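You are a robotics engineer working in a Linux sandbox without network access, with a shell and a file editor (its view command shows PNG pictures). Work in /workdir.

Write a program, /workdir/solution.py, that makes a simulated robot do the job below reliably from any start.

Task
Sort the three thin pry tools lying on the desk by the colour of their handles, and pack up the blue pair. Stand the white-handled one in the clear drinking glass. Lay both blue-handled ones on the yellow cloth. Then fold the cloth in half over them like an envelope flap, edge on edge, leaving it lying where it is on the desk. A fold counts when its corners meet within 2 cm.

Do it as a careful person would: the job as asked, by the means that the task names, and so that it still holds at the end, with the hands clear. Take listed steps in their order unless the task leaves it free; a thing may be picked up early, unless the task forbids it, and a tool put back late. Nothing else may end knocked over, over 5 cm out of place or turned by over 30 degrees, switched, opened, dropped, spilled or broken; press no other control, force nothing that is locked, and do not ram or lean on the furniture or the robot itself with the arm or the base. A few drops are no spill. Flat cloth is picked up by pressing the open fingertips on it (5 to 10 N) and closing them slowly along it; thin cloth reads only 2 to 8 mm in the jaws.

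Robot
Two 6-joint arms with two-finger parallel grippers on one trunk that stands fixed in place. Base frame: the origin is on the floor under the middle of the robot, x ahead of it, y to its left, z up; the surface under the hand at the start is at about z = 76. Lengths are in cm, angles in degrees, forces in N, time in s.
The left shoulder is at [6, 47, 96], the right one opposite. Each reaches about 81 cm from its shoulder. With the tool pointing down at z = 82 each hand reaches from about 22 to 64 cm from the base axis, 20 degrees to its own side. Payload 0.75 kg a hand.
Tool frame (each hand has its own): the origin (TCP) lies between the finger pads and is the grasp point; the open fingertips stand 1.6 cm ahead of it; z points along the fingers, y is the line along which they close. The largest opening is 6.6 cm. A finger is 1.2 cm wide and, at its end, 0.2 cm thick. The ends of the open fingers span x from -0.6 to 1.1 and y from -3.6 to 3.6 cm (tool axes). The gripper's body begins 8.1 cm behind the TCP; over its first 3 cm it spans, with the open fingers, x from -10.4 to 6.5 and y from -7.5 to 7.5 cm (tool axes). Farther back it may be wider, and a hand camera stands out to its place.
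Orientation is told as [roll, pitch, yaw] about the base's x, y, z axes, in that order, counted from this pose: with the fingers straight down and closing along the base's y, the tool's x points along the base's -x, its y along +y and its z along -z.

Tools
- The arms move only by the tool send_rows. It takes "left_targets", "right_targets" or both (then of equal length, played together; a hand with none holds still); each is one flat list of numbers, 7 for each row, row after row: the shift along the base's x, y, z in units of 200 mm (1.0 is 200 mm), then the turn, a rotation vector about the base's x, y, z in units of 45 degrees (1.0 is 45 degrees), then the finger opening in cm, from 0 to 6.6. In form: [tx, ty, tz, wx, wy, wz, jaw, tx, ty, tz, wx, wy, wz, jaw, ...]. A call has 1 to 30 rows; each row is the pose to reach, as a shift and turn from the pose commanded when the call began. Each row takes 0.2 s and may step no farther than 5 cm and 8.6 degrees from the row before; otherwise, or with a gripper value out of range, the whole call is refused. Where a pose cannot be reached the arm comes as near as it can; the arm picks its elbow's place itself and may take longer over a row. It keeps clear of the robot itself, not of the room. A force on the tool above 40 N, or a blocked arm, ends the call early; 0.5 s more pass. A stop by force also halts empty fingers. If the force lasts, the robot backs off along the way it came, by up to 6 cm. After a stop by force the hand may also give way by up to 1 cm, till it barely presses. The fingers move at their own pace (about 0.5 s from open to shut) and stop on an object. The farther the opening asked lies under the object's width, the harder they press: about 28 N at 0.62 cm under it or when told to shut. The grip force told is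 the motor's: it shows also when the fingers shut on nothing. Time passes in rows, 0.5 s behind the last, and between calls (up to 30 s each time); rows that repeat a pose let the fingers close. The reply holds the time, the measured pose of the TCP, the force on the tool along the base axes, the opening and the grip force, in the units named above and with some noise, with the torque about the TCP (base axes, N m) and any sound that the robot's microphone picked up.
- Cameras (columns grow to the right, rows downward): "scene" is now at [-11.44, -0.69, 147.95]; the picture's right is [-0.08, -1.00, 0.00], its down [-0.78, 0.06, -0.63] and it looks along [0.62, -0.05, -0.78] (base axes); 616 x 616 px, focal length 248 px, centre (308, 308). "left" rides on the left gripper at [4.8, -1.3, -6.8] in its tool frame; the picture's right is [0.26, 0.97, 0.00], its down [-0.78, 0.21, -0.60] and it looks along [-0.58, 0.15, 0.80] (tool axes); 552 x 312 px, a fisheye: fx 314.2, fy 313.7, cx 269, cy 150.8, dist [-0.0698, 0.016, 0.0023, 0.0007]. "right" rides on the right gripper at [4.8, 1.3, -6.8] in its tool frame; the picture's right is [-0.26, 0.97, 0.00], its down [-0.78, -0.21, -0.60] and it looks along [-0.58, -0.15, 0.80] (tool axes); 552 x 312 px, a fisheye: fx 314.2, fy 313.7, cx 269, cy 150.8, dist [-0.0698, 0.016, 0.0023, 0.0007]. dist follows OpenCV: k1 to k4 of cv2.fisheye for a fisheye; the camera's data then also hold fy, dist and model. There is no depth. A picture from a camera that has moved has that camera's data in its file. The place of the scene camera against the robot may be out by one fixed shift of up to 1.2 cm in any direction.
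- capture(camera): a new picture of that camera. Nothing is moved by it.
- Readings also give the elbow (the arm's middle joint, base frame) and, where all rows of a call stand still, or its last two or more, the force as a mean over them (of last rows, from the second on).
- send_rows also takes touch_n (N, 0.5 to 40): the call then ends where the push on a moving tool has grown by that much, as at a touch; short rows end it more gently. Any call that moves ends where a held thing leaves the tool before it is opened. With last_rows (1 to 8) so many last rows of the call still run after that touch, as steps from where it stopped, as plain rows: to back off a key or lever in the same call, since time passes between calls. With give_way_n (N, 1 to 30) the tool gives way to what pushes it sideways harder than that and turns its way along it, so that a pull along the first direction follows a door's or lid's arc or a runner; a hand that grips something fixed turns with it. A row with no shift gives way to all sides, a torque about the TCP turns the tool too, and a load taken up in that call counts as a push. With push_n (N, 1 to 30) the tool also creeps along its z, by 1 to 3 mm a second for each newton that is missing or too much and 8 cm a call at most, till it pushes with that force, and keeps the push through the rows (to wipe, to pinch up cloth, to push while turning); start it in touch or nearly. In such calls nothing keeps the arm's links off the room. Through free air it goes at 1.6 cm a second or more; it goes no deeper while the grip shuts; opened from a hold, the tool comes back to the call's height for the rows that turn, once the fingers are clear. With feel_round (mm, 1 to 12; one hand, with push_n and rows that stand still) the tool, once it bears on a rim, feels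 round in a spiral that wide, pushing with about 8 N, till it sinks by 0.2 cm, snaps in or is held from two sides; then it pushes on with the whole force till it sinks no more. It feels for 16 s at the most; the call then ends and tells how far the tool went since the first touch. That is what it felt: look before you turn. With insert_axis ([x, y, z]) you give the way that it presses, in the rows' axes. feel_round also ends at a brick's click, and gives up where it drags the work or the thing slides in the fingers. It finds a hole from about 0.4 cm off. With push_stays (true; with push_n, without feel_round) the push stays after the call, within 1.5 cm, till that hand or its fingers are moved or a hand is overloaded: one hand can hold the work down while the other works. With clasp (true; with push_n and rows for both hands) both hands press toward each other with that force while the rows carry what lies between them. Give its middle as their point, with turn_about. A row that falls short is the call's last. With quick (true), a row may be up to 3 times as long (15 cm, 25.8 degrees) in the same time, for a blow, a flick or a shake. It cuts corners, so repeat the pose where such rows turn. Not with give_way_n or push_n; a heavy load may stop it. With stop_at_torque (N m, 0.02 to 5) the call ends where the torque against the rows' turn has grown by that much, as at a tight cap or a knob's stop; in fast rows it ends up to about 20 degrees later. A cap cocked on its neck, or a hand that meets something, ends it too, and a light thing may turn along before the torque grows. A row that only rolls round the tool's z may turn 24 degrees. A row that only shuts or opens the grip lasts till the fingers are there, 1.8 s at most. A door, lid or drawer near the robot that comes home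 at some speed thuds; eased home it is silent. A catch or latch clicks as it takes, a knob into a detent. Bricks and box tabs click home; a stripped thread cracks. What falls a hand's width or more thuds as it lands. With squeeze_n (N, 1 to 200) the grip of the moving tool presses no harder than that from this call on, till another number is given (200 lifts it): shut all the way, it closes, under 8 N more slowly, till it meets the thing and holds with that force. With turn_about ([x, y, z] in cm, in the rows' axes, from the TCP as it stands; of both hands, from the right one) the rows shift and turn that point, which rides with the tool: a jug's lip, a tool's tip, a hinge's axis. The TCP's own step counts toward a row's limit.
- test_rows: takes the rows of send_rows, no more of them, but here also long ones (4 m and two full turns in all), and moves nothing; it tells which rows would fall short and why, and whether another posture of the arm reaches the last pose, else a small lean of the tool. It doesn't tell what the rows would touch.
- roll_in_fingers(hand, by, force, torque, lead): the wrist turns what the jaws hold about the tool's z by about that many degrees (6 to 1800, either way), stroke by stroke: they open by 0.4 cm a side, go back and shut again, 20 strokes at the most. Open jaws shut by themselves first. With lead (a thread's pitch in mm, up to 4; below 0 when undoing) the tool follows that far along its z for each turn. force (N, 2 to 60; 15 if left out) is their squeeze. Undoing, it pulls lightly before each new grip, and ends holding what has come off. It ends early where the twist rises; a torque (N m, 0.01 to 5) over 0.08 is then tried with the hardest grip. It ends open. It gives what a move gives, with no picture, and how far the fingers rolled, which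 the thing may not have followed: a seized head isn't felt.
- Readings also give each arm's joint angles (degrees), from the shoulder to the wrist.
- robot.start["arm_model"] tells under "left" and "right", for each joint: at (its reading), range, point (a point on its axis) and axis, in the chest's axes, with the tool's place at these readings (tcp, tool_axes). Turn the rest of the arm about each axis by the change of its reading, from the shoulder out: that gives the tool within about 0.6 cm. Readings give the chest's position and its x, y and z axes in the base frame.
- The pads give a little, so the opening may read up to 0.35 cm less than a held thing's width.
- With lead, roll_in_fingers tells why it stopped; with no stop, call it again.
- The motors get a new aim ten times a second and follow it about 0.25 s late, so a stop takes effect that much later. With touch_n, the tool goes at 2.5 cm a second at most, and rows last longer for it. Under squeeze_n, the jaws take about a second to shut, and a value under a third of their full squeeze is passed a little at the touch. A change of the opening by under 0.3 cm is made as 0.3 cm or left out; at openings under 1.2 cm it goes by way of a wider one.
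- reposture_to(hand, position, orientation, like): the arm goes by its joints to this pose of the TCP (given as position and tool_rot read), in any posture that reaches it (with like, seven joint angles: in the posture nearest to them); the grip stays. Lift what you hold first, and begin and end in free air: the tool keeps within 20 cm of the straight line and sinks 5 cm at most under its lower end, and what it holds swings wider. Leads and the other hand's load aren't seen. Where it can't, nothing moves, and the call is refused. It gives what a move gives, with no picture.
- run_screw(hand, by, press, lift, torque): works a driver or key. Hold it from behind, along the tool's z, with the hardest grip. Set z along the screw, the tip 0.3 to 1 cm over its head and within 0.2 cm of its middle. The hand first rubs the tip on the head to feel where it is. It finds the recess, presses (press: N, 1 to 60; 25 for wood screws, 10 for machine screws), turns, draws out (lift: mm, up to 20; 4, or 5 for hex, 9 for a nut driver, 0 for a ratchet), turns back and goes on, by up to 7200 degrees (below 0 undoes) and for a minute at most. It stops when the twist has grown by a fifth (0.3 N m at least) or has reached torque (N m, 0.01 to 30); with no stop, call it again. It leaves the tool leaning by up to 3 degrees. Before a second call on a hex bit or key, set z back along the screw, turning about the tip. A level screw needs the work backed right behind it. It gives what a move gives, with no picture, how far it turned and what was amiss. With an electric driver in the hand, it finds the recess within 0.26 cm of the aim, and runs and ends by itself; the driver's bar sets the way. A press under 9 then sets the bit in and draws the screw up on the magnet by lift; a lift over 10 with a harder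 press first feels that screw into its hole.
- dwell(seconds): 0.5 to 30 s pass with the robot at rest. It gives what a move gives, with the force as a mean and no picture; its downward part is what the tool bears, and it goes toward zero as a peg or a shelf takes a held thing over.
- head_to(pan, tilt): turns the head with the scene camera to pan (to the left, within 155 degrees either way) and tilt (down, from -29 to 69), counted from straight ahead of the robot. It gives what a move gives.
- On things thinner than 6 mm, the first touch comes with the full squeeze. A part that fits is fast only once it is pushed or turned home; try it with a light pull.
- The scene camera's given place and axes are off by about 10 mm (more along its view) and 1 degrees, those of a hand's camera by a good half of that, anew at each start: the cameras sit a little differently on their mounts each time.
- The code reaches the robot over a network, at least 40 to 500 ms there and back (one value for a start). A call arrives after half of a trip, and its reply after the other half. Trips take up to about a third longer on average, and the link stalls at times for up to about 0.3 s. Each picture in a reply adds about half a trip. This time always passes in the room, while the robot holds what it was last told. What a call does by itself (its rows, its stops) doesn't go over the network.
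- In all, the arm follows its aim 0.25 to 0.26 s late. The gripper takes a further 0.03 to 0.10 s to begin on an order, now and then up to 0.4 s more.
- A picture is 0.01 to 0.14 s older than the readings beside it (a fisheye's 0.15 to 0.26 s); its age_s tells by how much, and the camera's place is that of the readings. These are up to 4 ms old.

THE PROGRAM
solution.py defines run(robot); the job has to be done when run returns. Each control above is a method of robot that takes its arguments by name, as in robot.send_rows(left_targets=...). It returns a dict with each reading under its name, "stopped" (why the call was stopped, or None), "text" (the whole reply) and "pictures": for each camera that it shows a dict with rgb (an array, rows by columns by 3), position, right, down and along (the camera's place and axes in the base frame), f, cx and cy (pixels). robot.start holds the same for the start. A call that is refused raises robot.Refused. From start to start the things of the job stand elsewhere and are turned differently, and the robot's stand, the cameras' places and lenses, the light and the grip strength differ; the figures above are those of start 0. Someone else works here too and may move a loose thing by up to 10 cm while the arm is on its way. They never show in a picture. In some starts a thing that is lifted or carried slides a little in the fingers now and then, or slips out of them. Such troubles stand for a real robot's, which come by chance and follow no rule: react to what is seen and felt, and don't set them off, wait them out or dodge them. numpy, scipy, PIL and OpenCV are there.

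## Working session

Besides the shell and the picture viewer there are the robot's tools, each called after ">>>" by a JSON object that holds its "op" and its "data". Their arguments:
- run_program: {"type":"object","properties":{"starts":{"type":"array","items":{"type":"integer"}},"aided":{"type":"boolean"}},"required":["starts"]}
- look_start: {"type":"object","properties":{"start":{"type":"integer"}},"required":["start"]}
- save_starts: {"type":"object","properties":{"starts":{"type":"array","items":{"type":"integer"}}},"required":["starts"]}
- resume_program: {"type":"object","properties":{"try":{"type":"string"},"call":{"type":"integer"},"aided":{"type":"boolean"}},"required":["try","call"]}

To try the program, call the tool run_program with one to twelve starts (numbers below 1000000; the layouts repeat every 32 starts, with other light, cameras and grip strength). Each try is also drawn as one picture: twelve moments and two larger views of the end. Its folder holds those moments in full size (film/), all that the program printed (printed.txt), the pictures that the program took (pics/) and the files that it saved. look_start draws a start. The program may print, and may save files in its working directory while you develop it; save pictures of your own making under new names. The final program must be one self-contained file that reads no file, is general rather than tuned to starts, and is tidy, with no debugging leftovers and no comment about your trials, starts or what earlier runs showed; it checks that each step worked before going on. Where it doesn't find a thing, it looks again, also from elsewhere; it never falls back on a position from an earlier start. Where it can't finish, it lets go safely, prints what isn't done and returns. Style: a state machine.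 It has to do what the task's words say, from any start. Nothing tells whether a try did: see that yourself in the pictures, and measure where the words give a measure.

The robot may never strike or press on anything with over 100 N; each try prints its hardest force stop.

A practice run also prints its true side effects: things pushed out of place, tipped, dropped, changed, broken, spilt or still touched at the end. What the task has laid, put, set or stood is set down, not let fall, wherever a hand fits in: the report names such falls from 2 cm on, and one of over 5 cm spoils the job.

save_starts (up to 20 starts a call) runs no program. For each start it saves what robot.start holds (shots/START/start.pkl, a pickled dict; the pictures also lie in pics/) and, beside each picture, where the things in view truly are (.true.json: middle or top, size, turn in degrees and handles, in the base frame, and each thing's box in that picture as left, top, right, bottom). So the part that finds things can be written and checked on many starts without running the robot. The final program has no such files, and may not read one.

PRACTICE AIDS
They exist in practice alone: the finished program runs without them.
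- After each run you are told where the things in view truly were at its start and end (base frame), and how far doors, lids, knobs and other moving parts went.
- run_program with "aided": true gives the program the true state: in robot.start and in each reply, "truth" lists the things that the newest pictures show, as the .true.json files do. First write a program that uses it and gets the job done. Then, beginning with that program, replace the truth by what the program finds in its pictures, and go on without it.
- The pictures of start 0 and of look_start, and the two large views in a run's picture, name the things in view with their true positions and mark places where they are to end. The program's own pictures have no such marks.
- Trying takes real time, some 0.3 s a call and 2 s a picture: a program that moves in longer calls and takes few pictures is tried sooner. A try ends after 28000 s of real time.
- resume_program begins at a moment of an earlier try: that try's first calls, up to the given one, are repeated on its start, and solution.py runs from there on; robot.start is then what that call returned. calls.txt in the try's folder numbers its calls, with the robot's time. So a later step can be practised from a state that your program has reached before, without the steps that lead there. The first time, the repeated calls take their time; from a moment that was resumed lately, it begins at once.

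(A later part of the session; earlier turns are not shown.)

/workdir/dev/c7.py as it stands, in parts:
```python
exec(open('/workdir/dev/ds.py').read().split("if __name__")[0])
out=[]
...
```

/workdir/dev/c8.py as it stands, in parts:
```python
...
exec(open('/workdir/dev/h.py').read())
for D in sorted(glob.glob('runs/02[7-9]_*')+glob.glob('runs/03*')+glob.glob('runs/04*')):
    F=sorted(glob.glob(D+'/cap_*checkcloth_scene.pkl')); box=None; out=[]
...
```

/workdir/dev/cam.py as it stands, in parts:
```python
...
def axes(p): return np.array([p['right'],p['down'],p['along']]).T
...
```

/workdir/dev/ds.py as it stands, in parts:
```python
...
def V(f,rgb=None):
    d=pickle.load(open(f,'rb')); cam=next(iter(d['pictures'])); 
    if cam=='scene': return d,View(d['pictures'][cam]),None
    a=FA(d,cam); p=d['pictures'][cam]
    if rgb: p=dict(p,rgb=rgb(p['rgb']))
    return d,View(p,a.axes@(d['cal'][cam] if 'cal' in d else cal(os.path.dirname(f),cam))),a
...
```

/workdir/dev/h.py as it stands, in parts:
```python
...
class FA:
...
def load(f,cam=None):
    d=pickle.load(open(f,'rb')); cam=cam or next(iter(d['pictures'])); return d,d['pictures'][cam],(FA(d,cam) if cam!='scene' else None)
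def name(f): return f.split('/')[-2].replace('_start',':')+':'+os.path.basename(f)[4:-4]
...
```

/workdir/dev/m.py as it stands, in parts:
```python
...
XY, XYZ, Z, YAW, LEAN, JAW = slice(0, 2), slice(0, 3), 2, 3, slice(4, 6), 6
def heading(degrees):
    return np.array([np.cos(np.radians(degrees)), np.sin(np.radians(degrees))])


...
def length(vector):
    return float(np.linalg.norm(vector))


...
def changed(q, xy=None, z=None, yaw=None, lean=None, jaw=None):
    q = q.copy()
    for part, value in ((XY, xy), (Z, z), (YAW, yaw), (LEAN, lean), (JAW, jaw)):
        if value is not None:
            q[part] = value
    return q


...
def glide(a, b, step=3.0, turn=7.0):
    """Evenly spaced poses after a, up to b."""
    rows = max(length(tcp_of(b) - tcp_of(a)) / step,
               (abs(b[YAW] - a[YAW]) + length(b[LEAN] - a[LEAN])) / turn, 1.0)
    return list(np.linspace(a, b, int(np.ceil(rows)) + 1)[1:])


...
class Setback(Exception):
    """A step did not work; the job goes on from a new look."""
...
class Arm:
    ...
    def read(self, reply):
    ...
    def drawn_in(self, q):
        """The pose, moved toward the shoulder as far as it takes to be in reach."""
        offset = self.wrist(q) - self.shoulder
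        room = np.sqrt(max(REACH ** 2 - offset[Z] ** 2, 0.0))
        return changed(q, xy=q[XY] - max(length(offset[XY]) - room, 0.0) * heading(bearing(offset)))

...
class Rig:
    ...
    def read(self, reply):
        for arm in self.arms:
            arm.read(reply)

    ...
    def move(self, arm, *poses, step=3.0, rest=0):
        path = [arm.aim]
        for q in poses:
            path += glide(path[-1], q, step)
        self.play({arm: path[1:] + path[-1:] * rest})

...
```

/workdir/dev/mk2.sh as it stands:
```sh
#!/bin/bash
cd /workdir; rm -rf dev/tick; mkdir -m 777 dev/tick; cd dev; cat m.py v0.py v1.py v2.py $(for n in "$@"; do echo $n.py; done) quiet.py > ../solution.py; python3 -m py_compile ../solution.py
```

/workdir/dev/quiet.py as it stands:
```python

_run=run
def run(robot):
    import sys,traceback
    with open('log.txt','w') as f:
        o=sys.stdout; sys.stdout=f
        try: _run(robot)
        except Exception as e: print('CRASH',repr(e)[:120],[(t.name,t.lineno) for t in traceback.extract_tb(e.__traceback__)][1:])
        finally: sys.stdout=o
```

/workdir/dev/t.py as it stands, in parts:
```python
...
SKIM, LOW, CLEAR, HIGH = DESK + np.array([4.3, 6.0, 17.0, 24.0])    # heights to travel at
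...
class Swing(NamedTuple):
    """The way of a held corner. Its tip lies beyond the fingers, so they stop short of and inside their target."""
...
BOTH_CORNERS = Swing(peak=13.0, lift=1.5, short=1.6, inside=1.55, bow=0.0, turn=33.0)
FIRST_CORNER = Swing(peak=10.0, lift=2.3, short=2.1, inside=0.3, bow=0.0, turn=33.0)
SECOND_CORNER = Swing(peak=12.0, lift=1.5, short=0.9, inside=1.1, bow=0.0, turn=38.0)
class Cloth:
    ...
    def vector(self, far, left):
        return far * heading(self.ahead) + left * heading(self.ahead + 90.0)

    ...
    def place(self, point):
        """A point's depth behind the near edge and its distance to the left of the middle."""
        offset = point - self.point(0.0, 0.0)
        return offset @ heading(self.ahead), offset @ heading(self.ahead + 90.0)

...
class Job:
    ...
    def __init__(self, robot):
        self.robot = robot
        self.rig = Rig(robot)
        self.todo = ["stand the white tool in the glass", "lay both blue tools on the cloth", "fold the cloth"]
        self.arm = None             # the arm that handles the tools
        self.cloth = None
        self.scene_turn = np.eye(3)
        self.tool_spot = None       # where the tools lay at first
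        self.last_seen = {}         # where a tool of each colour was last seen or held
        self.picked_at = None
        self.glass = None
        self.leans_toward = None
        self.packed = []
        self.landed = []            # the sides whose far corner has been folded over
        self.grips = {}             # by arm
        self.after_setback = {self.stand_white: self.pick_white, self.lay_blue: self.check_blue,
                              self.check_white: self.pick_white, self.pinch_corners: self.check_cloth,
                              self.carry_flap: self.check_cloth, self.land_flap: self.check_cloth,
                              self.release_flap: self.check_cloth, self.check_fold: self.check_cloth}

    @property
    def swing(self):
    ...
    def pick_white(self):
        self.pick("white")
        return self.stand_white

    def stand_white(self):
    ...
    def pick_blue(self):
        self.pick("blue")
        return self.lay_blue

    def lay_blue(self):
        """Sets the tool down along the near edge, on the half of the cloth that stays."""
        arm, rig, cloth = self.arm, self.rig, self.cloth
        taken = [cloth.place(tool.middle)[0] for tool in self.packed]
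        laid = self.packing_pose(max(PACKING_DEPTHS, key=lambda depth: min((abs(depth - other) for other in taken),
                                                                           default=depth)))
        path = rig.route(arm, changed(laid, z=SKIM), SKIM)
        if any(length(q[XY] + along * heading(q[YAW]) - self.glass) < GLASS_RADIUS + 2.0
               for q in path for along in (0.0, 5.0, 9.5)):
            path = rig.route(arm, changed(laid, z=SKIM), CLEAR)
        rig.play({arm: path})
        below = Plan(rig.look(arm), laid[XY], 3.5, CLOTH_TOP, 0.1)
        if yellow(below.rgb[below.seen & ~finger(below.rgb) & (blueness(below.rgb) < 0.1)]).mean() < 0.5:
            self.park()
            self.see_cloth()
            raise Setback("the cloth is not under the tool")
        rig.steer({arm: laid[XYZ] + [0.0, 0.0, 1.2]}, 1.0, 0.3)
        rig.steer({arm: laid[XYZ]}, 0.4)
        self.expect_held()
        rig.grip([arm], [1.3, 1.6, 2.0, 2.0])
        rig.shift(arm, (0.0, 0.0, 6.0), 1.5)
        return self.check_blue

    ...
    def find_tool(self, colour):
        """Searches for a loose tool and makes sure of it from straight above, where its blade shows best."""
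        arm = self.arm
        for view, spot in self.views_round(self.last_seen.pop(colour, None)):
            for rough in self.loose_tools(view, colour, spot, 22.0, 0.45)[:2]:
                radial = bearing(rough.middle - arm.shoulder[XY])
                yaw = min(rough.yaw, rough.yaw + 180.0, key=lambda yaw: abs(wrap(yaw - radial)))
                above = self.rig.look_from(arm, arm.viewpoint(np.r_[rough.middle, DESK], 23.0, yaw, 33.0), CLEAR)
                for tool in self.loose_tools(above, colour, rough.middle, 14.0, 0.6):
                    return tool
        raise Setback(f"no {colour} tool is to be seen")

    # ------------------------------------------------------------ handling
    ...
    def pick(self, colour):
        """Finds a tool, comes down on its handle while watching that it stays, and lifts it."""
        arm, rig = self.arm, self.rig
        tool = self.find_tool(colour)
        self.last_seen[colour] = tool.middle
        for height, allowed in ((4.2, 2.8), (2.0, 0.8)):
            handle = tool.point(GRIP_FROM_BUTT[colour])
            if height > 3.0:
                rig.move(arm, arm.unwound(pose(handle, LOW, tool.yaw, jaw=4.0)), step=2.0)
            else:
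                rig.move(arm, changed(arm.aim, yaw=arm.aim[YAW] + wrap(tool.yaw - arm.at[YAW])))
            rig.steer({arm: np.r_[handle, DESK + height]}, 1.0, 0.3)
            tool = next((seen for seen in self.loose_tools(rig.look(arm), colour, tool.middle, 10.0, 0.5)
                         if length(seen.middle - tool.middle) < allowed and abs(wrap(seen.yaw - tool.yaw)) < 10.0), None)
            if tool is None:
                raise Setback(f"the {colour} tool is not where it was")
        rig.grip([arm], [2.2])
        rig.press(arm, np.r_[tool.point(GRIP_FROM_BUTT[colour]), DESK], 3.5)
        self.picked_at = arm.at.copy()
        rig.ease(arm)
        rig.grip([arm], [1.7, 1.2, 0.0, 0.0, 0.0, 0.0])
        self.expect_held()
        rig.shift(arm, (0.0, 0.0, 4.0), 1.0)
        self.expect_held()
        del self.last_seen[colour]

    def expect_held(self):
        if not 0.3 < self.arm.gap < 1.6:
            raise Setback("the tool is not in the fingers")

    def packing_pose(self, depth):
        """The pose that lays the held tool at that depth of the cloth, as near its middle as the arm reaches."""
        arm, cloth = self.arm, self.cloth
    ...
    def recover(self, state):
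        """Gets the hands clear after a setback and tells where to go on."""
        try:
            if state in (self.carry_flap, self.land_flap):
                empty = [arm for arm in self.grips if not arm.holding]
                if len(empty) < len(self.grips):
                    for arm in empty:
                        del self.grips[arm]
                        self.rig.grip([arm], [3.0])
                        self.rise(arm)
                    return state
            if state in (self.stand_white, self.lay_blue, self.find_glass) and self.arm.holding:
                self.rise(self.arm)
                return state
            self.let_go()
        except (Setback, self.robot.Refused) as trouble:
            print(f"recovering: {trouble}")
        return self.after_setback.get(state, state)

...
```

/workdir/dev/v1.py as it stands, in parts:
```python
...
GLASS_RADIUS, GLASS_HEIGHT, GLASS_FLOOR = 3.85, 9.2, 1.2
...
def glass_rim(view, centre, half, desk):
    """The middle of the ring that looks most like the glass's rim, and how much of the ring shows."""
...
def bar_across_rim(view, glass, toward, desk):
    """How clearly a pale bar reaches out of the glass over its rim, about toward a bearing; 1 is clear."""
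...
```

```bash
cd /workdir; cat dev/h.py dev/ds.py dev/caps.py
```

```text
"harness: loads m.py + v*.py and captures"
import pickle,glob,os,sys,json,time
exec(''.join(open(f'/workdir/dev/{n}.py').read() for n in ('m','v0','v1','v2') if os.path.exists(f'/workdir/dev/{n}.py')))
np.set_printoptions(precision=2, suppress=True, linewidth=200)
class FA:
    def __init__(s,d,side):
        s.side=side; s.aim=pose((0,0),0,0); Arm.read(s,d)
def load(f,cam=None):
    d=pickle.load(open(f,'rb')); cam=cam or next(iter(d['pictures'])); return d,d['pictures'][cam],(FA(d,cam) if cam!='scene' else None)
def name(f): return f.split('/')[-2].replace('_start',':')+':'+os.path.basename(f)[4:-4]
_cal={}
def cal(run,side):
    if (run,side) not in _cal:
        S=[]
        for f in sorted(glob.glob(f'{run}/cap_*_{side}.pkl')):
            d,p,a=load(f)
            if a.gap>6:
                s=camera_shift(View(p),a)
                if s is not None: S.append(s)
        _cal[run,side]=np.median(S,0) if S else np.zeros(3)
    return _cal[run,side]
def view(f):
    d,p,a=load(f)
    return d,(View(p,a.axes@cal(os.path.dirname(f),a.side)) if a else View(p)),a
def u8(im): return np.ascontiguousarray(np.clip(im,0,255).astype(np.uint8)[...,::-1]) if im.ndim==3 else cv2.cvtColor(np.clip(im,0,255).astype(np.uint8),cv2.COLOR_GRAY2BGR)
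def mont(ims,cols,labels=None):
    H=max(i.shape[0] for i in ims); W=max(i.shape[1] for i in ims); out=np.zeros((H*(-(-len(ims)//cols)),W*cols,3),np.uint8)
    for k,i in enumerate(ims):
        y,x=k//cols*H,k%cols*W; out[y:y+i.shape[0],x:x+i.shape[1]]=i
        if labels: cv2.putText(out,labels[k],(x+2,y+11),0,0.38,(0,0,255),1)
    cv2.imwrite('/workdir/dev/a.png',out)
"data set of hand views with the true flat tools"
import os,sys; os.chdir('/workdir'); exec(open('dev/h.py').read())
def V(f,rgb=None):
    d=pickle.load(open(f,'rb')); cam=next(iter(d['pictures'])); 
    if cam=='scene': return d,View(d['pictures'][cam]),None
    a=FA(d,cam); p=d['pictures'][cam]
    if rgb: p=dict(p,rgb=rgb(p['rgb']))
    return d,View(p,a.axes@(d['cal'][cam] if 'cal' in d else cal(os.path.dirname(f),cam))),a
def white_home(f):
    st=int(f.split('start')[1].split('/')[0])%32
    return (np.array([59.4,-32.6]),-45.) if st in(11,18) else (np.array([30.3,24.-5*(st==25)]),0.)
def shown(v,a,m,yaw):
    s=Plan(v,m,(7.2,0.8),76.35,0.2,yaw); return s.seen.all() and dark(s.blur(s.rgb,0.3)).mean()<0.02
if __name__=='__main__':
    out=[]
    for f in sorted(glob.glob('runs/*/cap_*_left.pkl')+glob.glob('runs/*/cap_*_right.pkl')):
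        try: d,v,a=V(f)
        except Exception as e: continue
        m,yaw=white_home(f); T=[t for t in d.get('truth') or [] if t['name']=='pry tool']
        if T and yaw<0: pass
        w=[t for t in T if length(np.array(t['centre'][:2])-m)<0.7]
        if w and shown(v,a,m,yaw): out.append(f)
    json.dump(out,open('dev/white.json','w')); print(len(out),len({f.split('/')[1].split('start')[1] for f in out}))
"montage of pickled captures: caps.py COLS SCALE files (scene pictures are cropped round the cloth)"
import sys,cv2,pickle,numpy as np,os
sys.path.insert(0,'/workdir/dev'); from cam import *
cols=int(sys.argv[1]); sc=float(sys.argv[2]); ims=[]; W,H=int(552*sc),int(312*sc)
for f in sys.argv[3:]:
    d=pickle.load(open(f,'rb')); cam,p=next(iter(d['pictures'].items())); im=np.ascontiguousarray(p['rgb'][...,::-1]); st=int(f.split('start')[1].split('/')[0])%32
    if cam=='scene':
        c=proj(p,[[42,-55,78]] if st in(11,18) else [[35,-2,78]])[0]; s=p['f']/248*(75 if st in(11,18) else 90)
        M=np.array([[W/(2*s),0,W/2-c[0]*W/(2*s)],[0,W/(2*s),H/2-c[1]*W/(2*s)]]); im=cv2.warpAffine(im,M,(W,H),flags=cv2.INTER_CUBIC)
    else: im=cv2.resize(im,(W,H),interpolation=cv2.INTER_AREA)
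    cv2.putText(im,f.split('start')[1].split('/')[0]+':'+os.path.basename(f)[4:-4],(3,14),0,0.5,(0,0,255),1); ims.append(im)
while len(ims)%cols: ims.append(np.zeros_like(ims[0]))
cv2.imwrite('/workdir/dev/a.png',np.vstack([np.hstack(ims[i:i+cols]) for i in range(0,len(ims),cols)]))
```

```bash
cd /workdir; grep -l "left the tool\|not in the fingers" runs/*/log.txt | while read f; do echo "$f: $(grep -o '[a-z_]*: [^;]*\(left the tool\|not in the fingers\)' $f | tr '\n' '|')"; done; for r in 033 034 035 036 037 038 039 040; do echo -n "$r: "; for d in runs/${r}_*; do if ls $d | grep -q '_pick_'; then echo -n "$(basename $d | cut -c10-) "; fi; done; echo; done
```

```text
runs/010_start32/log.txt: : the held thing left the tool|: the held thing left the tool|: the held thing left the tool|
runs/010_start64/log.txt: : the held thing left the tool|
runs/010_start96/log.txt: : the held thing left the tool|
runs/013_start96/log.txt: : the held thing left the tool|
runs/017_start97/log.txt: : the held thing left the tool|: the held thing left the tool|
runs/026_start3/log.txt: carry_flap: stopped in row 30 (right hand): the held thing left the tool|
runs/035_start117/log.txt: pick_white: stopped in row 4 (left hand): the held thing left the tool|stand_white: stopped in row 5 (left hand): the held thing left the tool|pick_white: stopped in row 4 (left hand): the held thing left the tool|
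runs/035_start16/log.txt: lay_blue: stopped in row 1 (left hand): the held thing left the tool|
runs/037_start11/log.txt: carry_flap: stopped in row 1 (right hand): the held thing left the tool|
runs/040_start114/log.txt: stand_white: stopped in row 7 (right hand): the held thing left the tool|
033: 10 117 12 14 16 5 8 9 
034: 
035: 117 16 17 22 23 24 8 9 
036: 1 117 16 2 3 4 6 7 
037: 107 11 114 18 43 50 75 82 
038: 107 11 114 18 43 50 75 82 
039: 
040: 11 114 146 178 18 43 50 82 ls: cannot access 'runs/034_*': No such file or directory
```

```bash
cd /workdir; for r in 033 035 036 037 038 040; do echo -n "$r moved: "; grep -l "not where it was" runs/${r}_*/log.txt | sed 's/.*start//; s/\/log.txt//' | tr '\n' ' '; echo; done
cat > dev/c9.py <<'E'
exec(open('/workdir/dev/ds.py').read().split("if __name__")[0])
for run in sorted(glob.glob('runs/03[5-8]_*')+glob.glob('runs/04*')):
    out=[]
    for f in sorted(glob.glob(run+'/cap_*_seeglass_*.pkl')+glob.glob(run+'/cap_*_layblue_*.pkl')):
        d=pickle.load(open(f,'rb')); cam=next(iter(d['pictures'])); a=FA(d,cam)
        if not 0.2<a.gap<1.6: continue
        T=[t for t in d.get('truth') or [] if t['name']=='pry tool' and t['centre'][2]>77.5]
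        if not T: out.append(f'?g{a.gap}'); continue
        t=min(T,key=lambda t:length(t['centre']-a.tcp)); r=a.axes.T@(t['centre']-a.at[XYZ])
        out.append(f"{'W' if 'glass' in f else 'b'}({r[0]:.1f},{r[2]:.1f})g{a.gap}f{d[cam+'_finger_force']:.0f}")
    if out: print(run[5:].replace('_start',':'),*out)
E
python3 dev/c9.py
```

```text
033 moved: 16 8 9 
035 moved: 16 24 
036 moved: 1 2 4 6 
037 moved: 18 43 
038 moved: 11 43 
040 moved: 146 178 18 
035:117 W(-3.7,-0.3)g0.55f30 b(-2.6,-0.2)g0.55f30 b(-2.7,-0.3)g0.55f30
035:16 W(-3.5,-0.2)g0.56f25 b(-2.2,-0.2)g0.48f25 b(-2.1,-0.5)g0.56f25
035:17 W(-3.0,-0.4)g0.55f33 b(-1.9,-0.4)g0.55f33 b(-1.7,-0.7)g0.55f33
035:22 W(-3.9,-0.2)g0.57f31 b(-2.6,-0.0)g0.54f31 b(-2.4,0.0)g0.54f30
035:23 W(-3.6,-0.1)g0.55f33 b(-2.1,-0.4)g0.57f33 b(-2.1,-0.4)g0.55f33
035:24 W(-4.0,-0.3)g0.57f34 b(-3.3,0.2)g0.55f33 b(-3.4,0.1)g0.55f33
035:8 W(-3.3,-0.2)g0.57f33 b(-2.1,0.1)g0.53f33 b(-1.7,-0.0)g0.57f33
035:9 W(-3.2,-0.2)g0.54f33 b(-2.3,-0.2)g0.54f33 b(-2.4,-0.2)g0.54f33
036:1 W(-3.7,-0.1)g0.56f31 b(-1.7,0.0)g0.56f31 b(-1.9,0.0)g0.56f31
036:117 W(-3.6,-0.4)g0.55f30 b(-2.5,-0.4)g0.55f31 b(-2.8,-0.4)g0.55f30
036:16 W(-3.4,-0.3)g0.56f25 b(-2.4,-0.5)g0.59f26 b(-2.5,-0.5)g0.56f24
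036:2 W(-3.3,-0.2)g0.59f27 b(-2.0,-0.1)g0.55f27 b(-1.7,-0.1)g0.59f27
036:3 W(-3.6,-0.3)g0.55f33 b(-1.6,-0.2)g0.57f33 b(-2.0,-0.2)g0.55f33
036:4 W(-2.9,1.0)g0.53f32 b(-1.3,0.2)g0.53f33 b(-1.2,0.1)g0.57f33
036:6 W(-3.1,-0.5)g0.55f33 b(-1.7,-0.3)g0.55f33 b(-1.7,-0.4)g0.55f33
036:7 W(-3.1,-0.4)g0.55f33 b(-1.4,-0.5)g0.55f33 b(-1.5,-0.5)g0.55f33
037:107 W(-2.9,-0.5)g0.56f33 b(-1.8,-0.5)g0.56f33 b(-2.1,-0.3)g0.56f33
037:11 W(-3.6,-0.5)g0.56f27 b(-1.8,-0.4)g0.56f27 b(-1.7,-0.5)g0.56f27
037:114 W(-3.4,-0.3)g0.55f31 b(-2.0,-0.3)g0.57f31 b(-2.2,-0.0)g0.55f31
037:18 W(-3.8,-0.3)g0.54f33 b(-1.9,-0.3)g0.57f33 b(-1.9,-0.1)g0.54f33
037:43 W(-2.7,-0.6)g0.55f33 b(-1.9,-0.6)g0.55f33 b(-1.9,-0.5)g0.55f33
037:50 W(-3.1,-0.2)g0.58f33 b(-1.6,-0.3)g0.58f33 b(-1.8,-0.3)g0.58f33
037:75 W(-2.6,-0.4)g0.55f33 b(-1.7,-0.4)g0.55f32 b(-1.9,-0.4)g0.55f33
037:82 W(-3.6,-0.4)g0.58f26 b(-2.0,-0.3)g0.58f26 b(-2.2,-0.3)g0.58f26
038:107 W(-3.2,-0.6)g0.56f33 b(-1.9,-0.3)g0.54f33 b(-2.0,-0.4)g0.56f33
038:11 W(-3.2,-0.5)g0.56f27 b(-1.6,-0.5)g0.56f27 b(-2.0,-0.3)g0.56f27
038:114 W(-3.7,-0.4)g0.55f31 b(-2.0,-0.1)g0.55f31 b(-1.9,-0.3)g0.57f30
038:18 W(-3.6,-0.3)g0.54f33 b(-2.0,-0.3)g0.57f33 b(-2.1,-0.2)g0.54f34
038:43 W(-2.6,-0.5)g0.55f32 b(-1.8,-0.5)g0.55f33 b(-2.0,-0.3)g0.55f33
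038:50 W(-3.3,-0.3)g0.54f33 b(-1.9,-0.3)g0.58f33 b(-1.9,-0.2)g0.54f33
038:75 W(-2.7,-0.6)g0.55f33 b(-1.9,-0.5)g0.55f33 b(-2.0,-0.5)g0.55f33
038:82 W(-3.6,-0.4)g0.58f26 b(-2.1,-0.3)g0.58f26 b(-2.1,-0.2)g0.58f26
040:11 W(-3.0,-0.6)g0.59f27 b(-1.8,-0.5)g0.56f27 b(-1.8,0.0)g0.56f27
040:146 W(-3.3,-0.4)g0.57f33 b(-1.8,-0.3)g0.57f33 b(-2.0,-0.3)g0.54f33
040:178 W(-3.4,-0.4)g0.55f33 b(-1.9,-0.2)g0.57f33 b(-1.7,-0.2)g0.55f33
040:18 W(-3.6,-0.4)g0.54f33 b(-2.3,-0.2)g0.54f33 b(-2.0,-0.1)g0.54f33
040:43 W(-2.9,-0.6)g0.55f33 b(-1.8,-0.4)g0.55f33 b(-2.1,-0.4)g0.55f33
040:50 W(-3.2,-0.4)g0.58f33 b(-2.0,-0.3)g0.58f33 b(-1.8,-0.3)g0.58f33
040:82 W(-3.4,-0.4)g0.58f25 b(-2.1,-0.2)g0.58f26 b(-2.1,-0.3)g0.58f26
```

```bash
cd /workdir; cat > dev/c10.py <<'E'
exec(open('/workdir/dev/ds.py').read().split("if __name__")[0])
from multiprocessing import Pool
def one(f):
    d,v,a=V(f)
    if a.gap<6: return None
    T=d.get('truth') or []
    G=[t for t in T if t['name']=='beaker']
    if not G: return None
    g0=np.array(G[0].get('centre',G[0].get('top'))[:2])
    g,share=glass_rim(v,g0,4.0,76.)
    if share<0.55: return None
    inside=any(t['name']=='pry tool' and t['centre'][2]>81 for t in T)
    st=int(f.split('start')[1].split('/')[0])%32; tw=45. if st in(11,18) else 90.
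    t=time.process_time(); b=[bar_across_rim(v,g,tw+k,76.) for k in (0,120,240)]
    return name(f),inside,round(b[0],2),round(max(b),2),round(time.process_time()-t,1)
F=sorted(glob.glob('runs/03[3-8]_*/cap_*_seeglass_*.pkl')+glob.glob('runs/04*/cap_*_seeglass_*.pkl'))
with Pool(6) as p: R=[r for r in p.map(one,F) if r]
for ins in (False,True):
    S=[r for r in R if r[1]==ins]; print(ins,len(S),'toward',np.percentile([r[2] for r in S],[0,10,50,90,100]),'all',np.percentile([r[3] for r in S],[0,10,50,90,100]))
print(sorted([r for r in R if not r[1]],key=lambda r:-r[3])[:4]); print(sorted([r for r in R if r[1]],key=lambda r:r[3])[:4])
E
nproc; time python3 dev/c10.py
```

```text
2
False 58 toward [0.07 0.14 0.55 0.72 0.94] all [0.1  0.23 0.64 1.28 1.56]
True 46 toward [0.91 1.29 2.16 3.98 4.36] all [1.03 1.29 2.16 3.98 4.36]
[('038:82:05_seeglass_right', False, np.float32(0.52), np.float32(1.56), 0.6), ('040:114:05_seeglass_right', False, np.float32(0.69), np.float32(1.52), 0.6), ('037:114:05_seeglass_right', False, np.float32(0.72), np.float32(1.46), 0.6), ('038:50:05_seeglass_right', False, np.float32(0.82), np.float32(1.33), 0.6)]
[('037:18:11_seeglass_right', True, np.float32(1.03), np.float32(1.03), 0.6), ('038:18:11_seeglass_right', True, np.float32(0.91), np.float32(1.12), 0.6), ('035:8:12_seeglass_left', True, np.float32(1.16), np.float32(1.16), 0.6), ('033:12:13_seeglass_left', True, np.float32(1.24), np.float32(1.24), 0.6)]
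real	0m35.230s
user	1m8.192s
sys	0m0.520s
```

```bash
cd /workdir; cp dev/t.py dev/t_040.py.bak; python3 - <<'E'
import re
p='dev/t.py'; s=open(p).read()
def rep(a,b):
    global s
    assert s.count(a)==1,(s.count(a),a); s=s.replace(a,b)
rep('''        self.pick("white")
        return self.stand_white
''','''        if self.pick("white"):
            return self.raise_white
        if self.leans_toward is None:
            raise Setback("no white tool is to be seen")
        return self.check_white     # it has been over the glass and may have slipped into it

    def raise_white(self):
        """Climbs with the tool past the glass and away from the desk's edge, so that the desk stays under it."""
        arm, cloth = self.arm, self.cloth
        inward = max(cloth.size / 2 - 2.0 - cloth.place(arm.aim[XY])[0], 0.0)
        for aside in (0.0, 2.0, -2.0, 4.0, -4.0, 6.0, -6.0, 8.0, -8.0):
            beside = arm.drawn_in(changed(arm.aim, xy=arm.aim[XY] + cloth.vector(0.0, aside)))
            top = arm.drawn_in(changed(beside, xy=beside[XY] + cloth.vector(inward, 0.0), z=CLEAR))
            if self.clears_glass(glide(beside, top, 1.0)) and self.clears_glass(glide(arm.aim, beside, 1.0), 0.5):
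                self.rig.move(arm, beside, top)
                break
        return self.stand_white
''')
rep('''        self.pick("blue")
        return self.lay_blue
''','''        if not self.pick("blue"):
            raise Setback("no loose blue tool is to be seen")
        return self.lay_blue
''')
rep('''        if any(length(q[XY] + along * heading(q[YAW]) - self.glass) < GLASS_RADIUS + 2.0
               for q in path for along in (0.0, 5.0, 9.5)):
''','''        if not self.clears_glass(path):
''')
rep('''                    return tool
        raise Setback(f"no {colour} tool is to be seen")
''','''                    return tool
        return None
''')
rep('''        """Finds a tool, comes down on its handle while watching that it stays, and lifts it."""
        arm, rig = self.arm, self.rig
        tool = self.find_tool(colour)
''','''        """Finds a tool, comes down on its handle while watching that it stays, and lifts it. False: none is seen."""
        arm, rig = self.arm, self.rig
        tool = self.find_tool(colour)
        if tool is None:
            return False
''')
rep('''        del self.last_seen[colour]
''','''        del self.last_seen[colour]
        return True

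    def clears_glass(self, path, margin=2.0):
        """Whether a tool that is carried level along the path keeps over the glass or beside it."""
        return all(length(q[XY] + along * heading(q[YAW]) - self.glass) > GLASS_RADIUS + margin
                   for q in path if q[Z] < CLEAR - 3.0 for along in (0.0, 3.5, 7.0, 10.0))
''')
rep('''            if state in (self.stand_white, self.lay_blue, self.find_glass) and self.arm.holding:
''','''            if state in (self.raise_white, self.stand_white, self.lay_blue, self.find_glass) and self.arm.holding:
''')
rep('''        self.after_setback = {self.stand_white: self.pick_white, self.lay_blue: self.check_blue,
                              self.check_white: self.pick_white, self.pinch_corners: self.check_cloth,
                              self.carry_flap: self.check_cloth, self.land_flap: self.check_cloth,
                              self.release_flap: self.check_cloth, self.check_fold: self.check_cloth}
''','''        self.after_setback = {
            **dict.fromkeys((self.raise_white, self.stand_white, self.check_white), self.pick_white),
            self.lay_blue: self.check_blue,
            **dict.fromkeys((self.pinch_corners, self.carry_flap, self.land_flap, self.release_flap, self.check_fold),
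                            self.check_cloth)}
''')
rep("FIRST_CORNER = Swing(peak=10.0, lift=2.3,","FIRST_CORNER = Swing(peak=14.5, lift=4.0,")
open(p,'w').write(s)
E
cat > dev/p.py <<'E'
ONLY_FOLD=False
PAR1=[dict(peak1=14.5,lift1=4.0),dict(peak1=16.0,lift1=4.5)]
E
bash dev/mk2.sh t d p; python3 - <<'E'
import json,glob
for st in (0,11,18,21,25):
    T=json.load(open(f'/workdir/shots/{st}/pics/000_scene.true.json')) if glob.glob(f'/workdir/shots/{st}/pics/000_scene.true.json') else None
    if T is None: print(st,glob.glob(f'/workdir/shots/{st}/*/*')[:3]); continue
E
```

```text
(no output)
```

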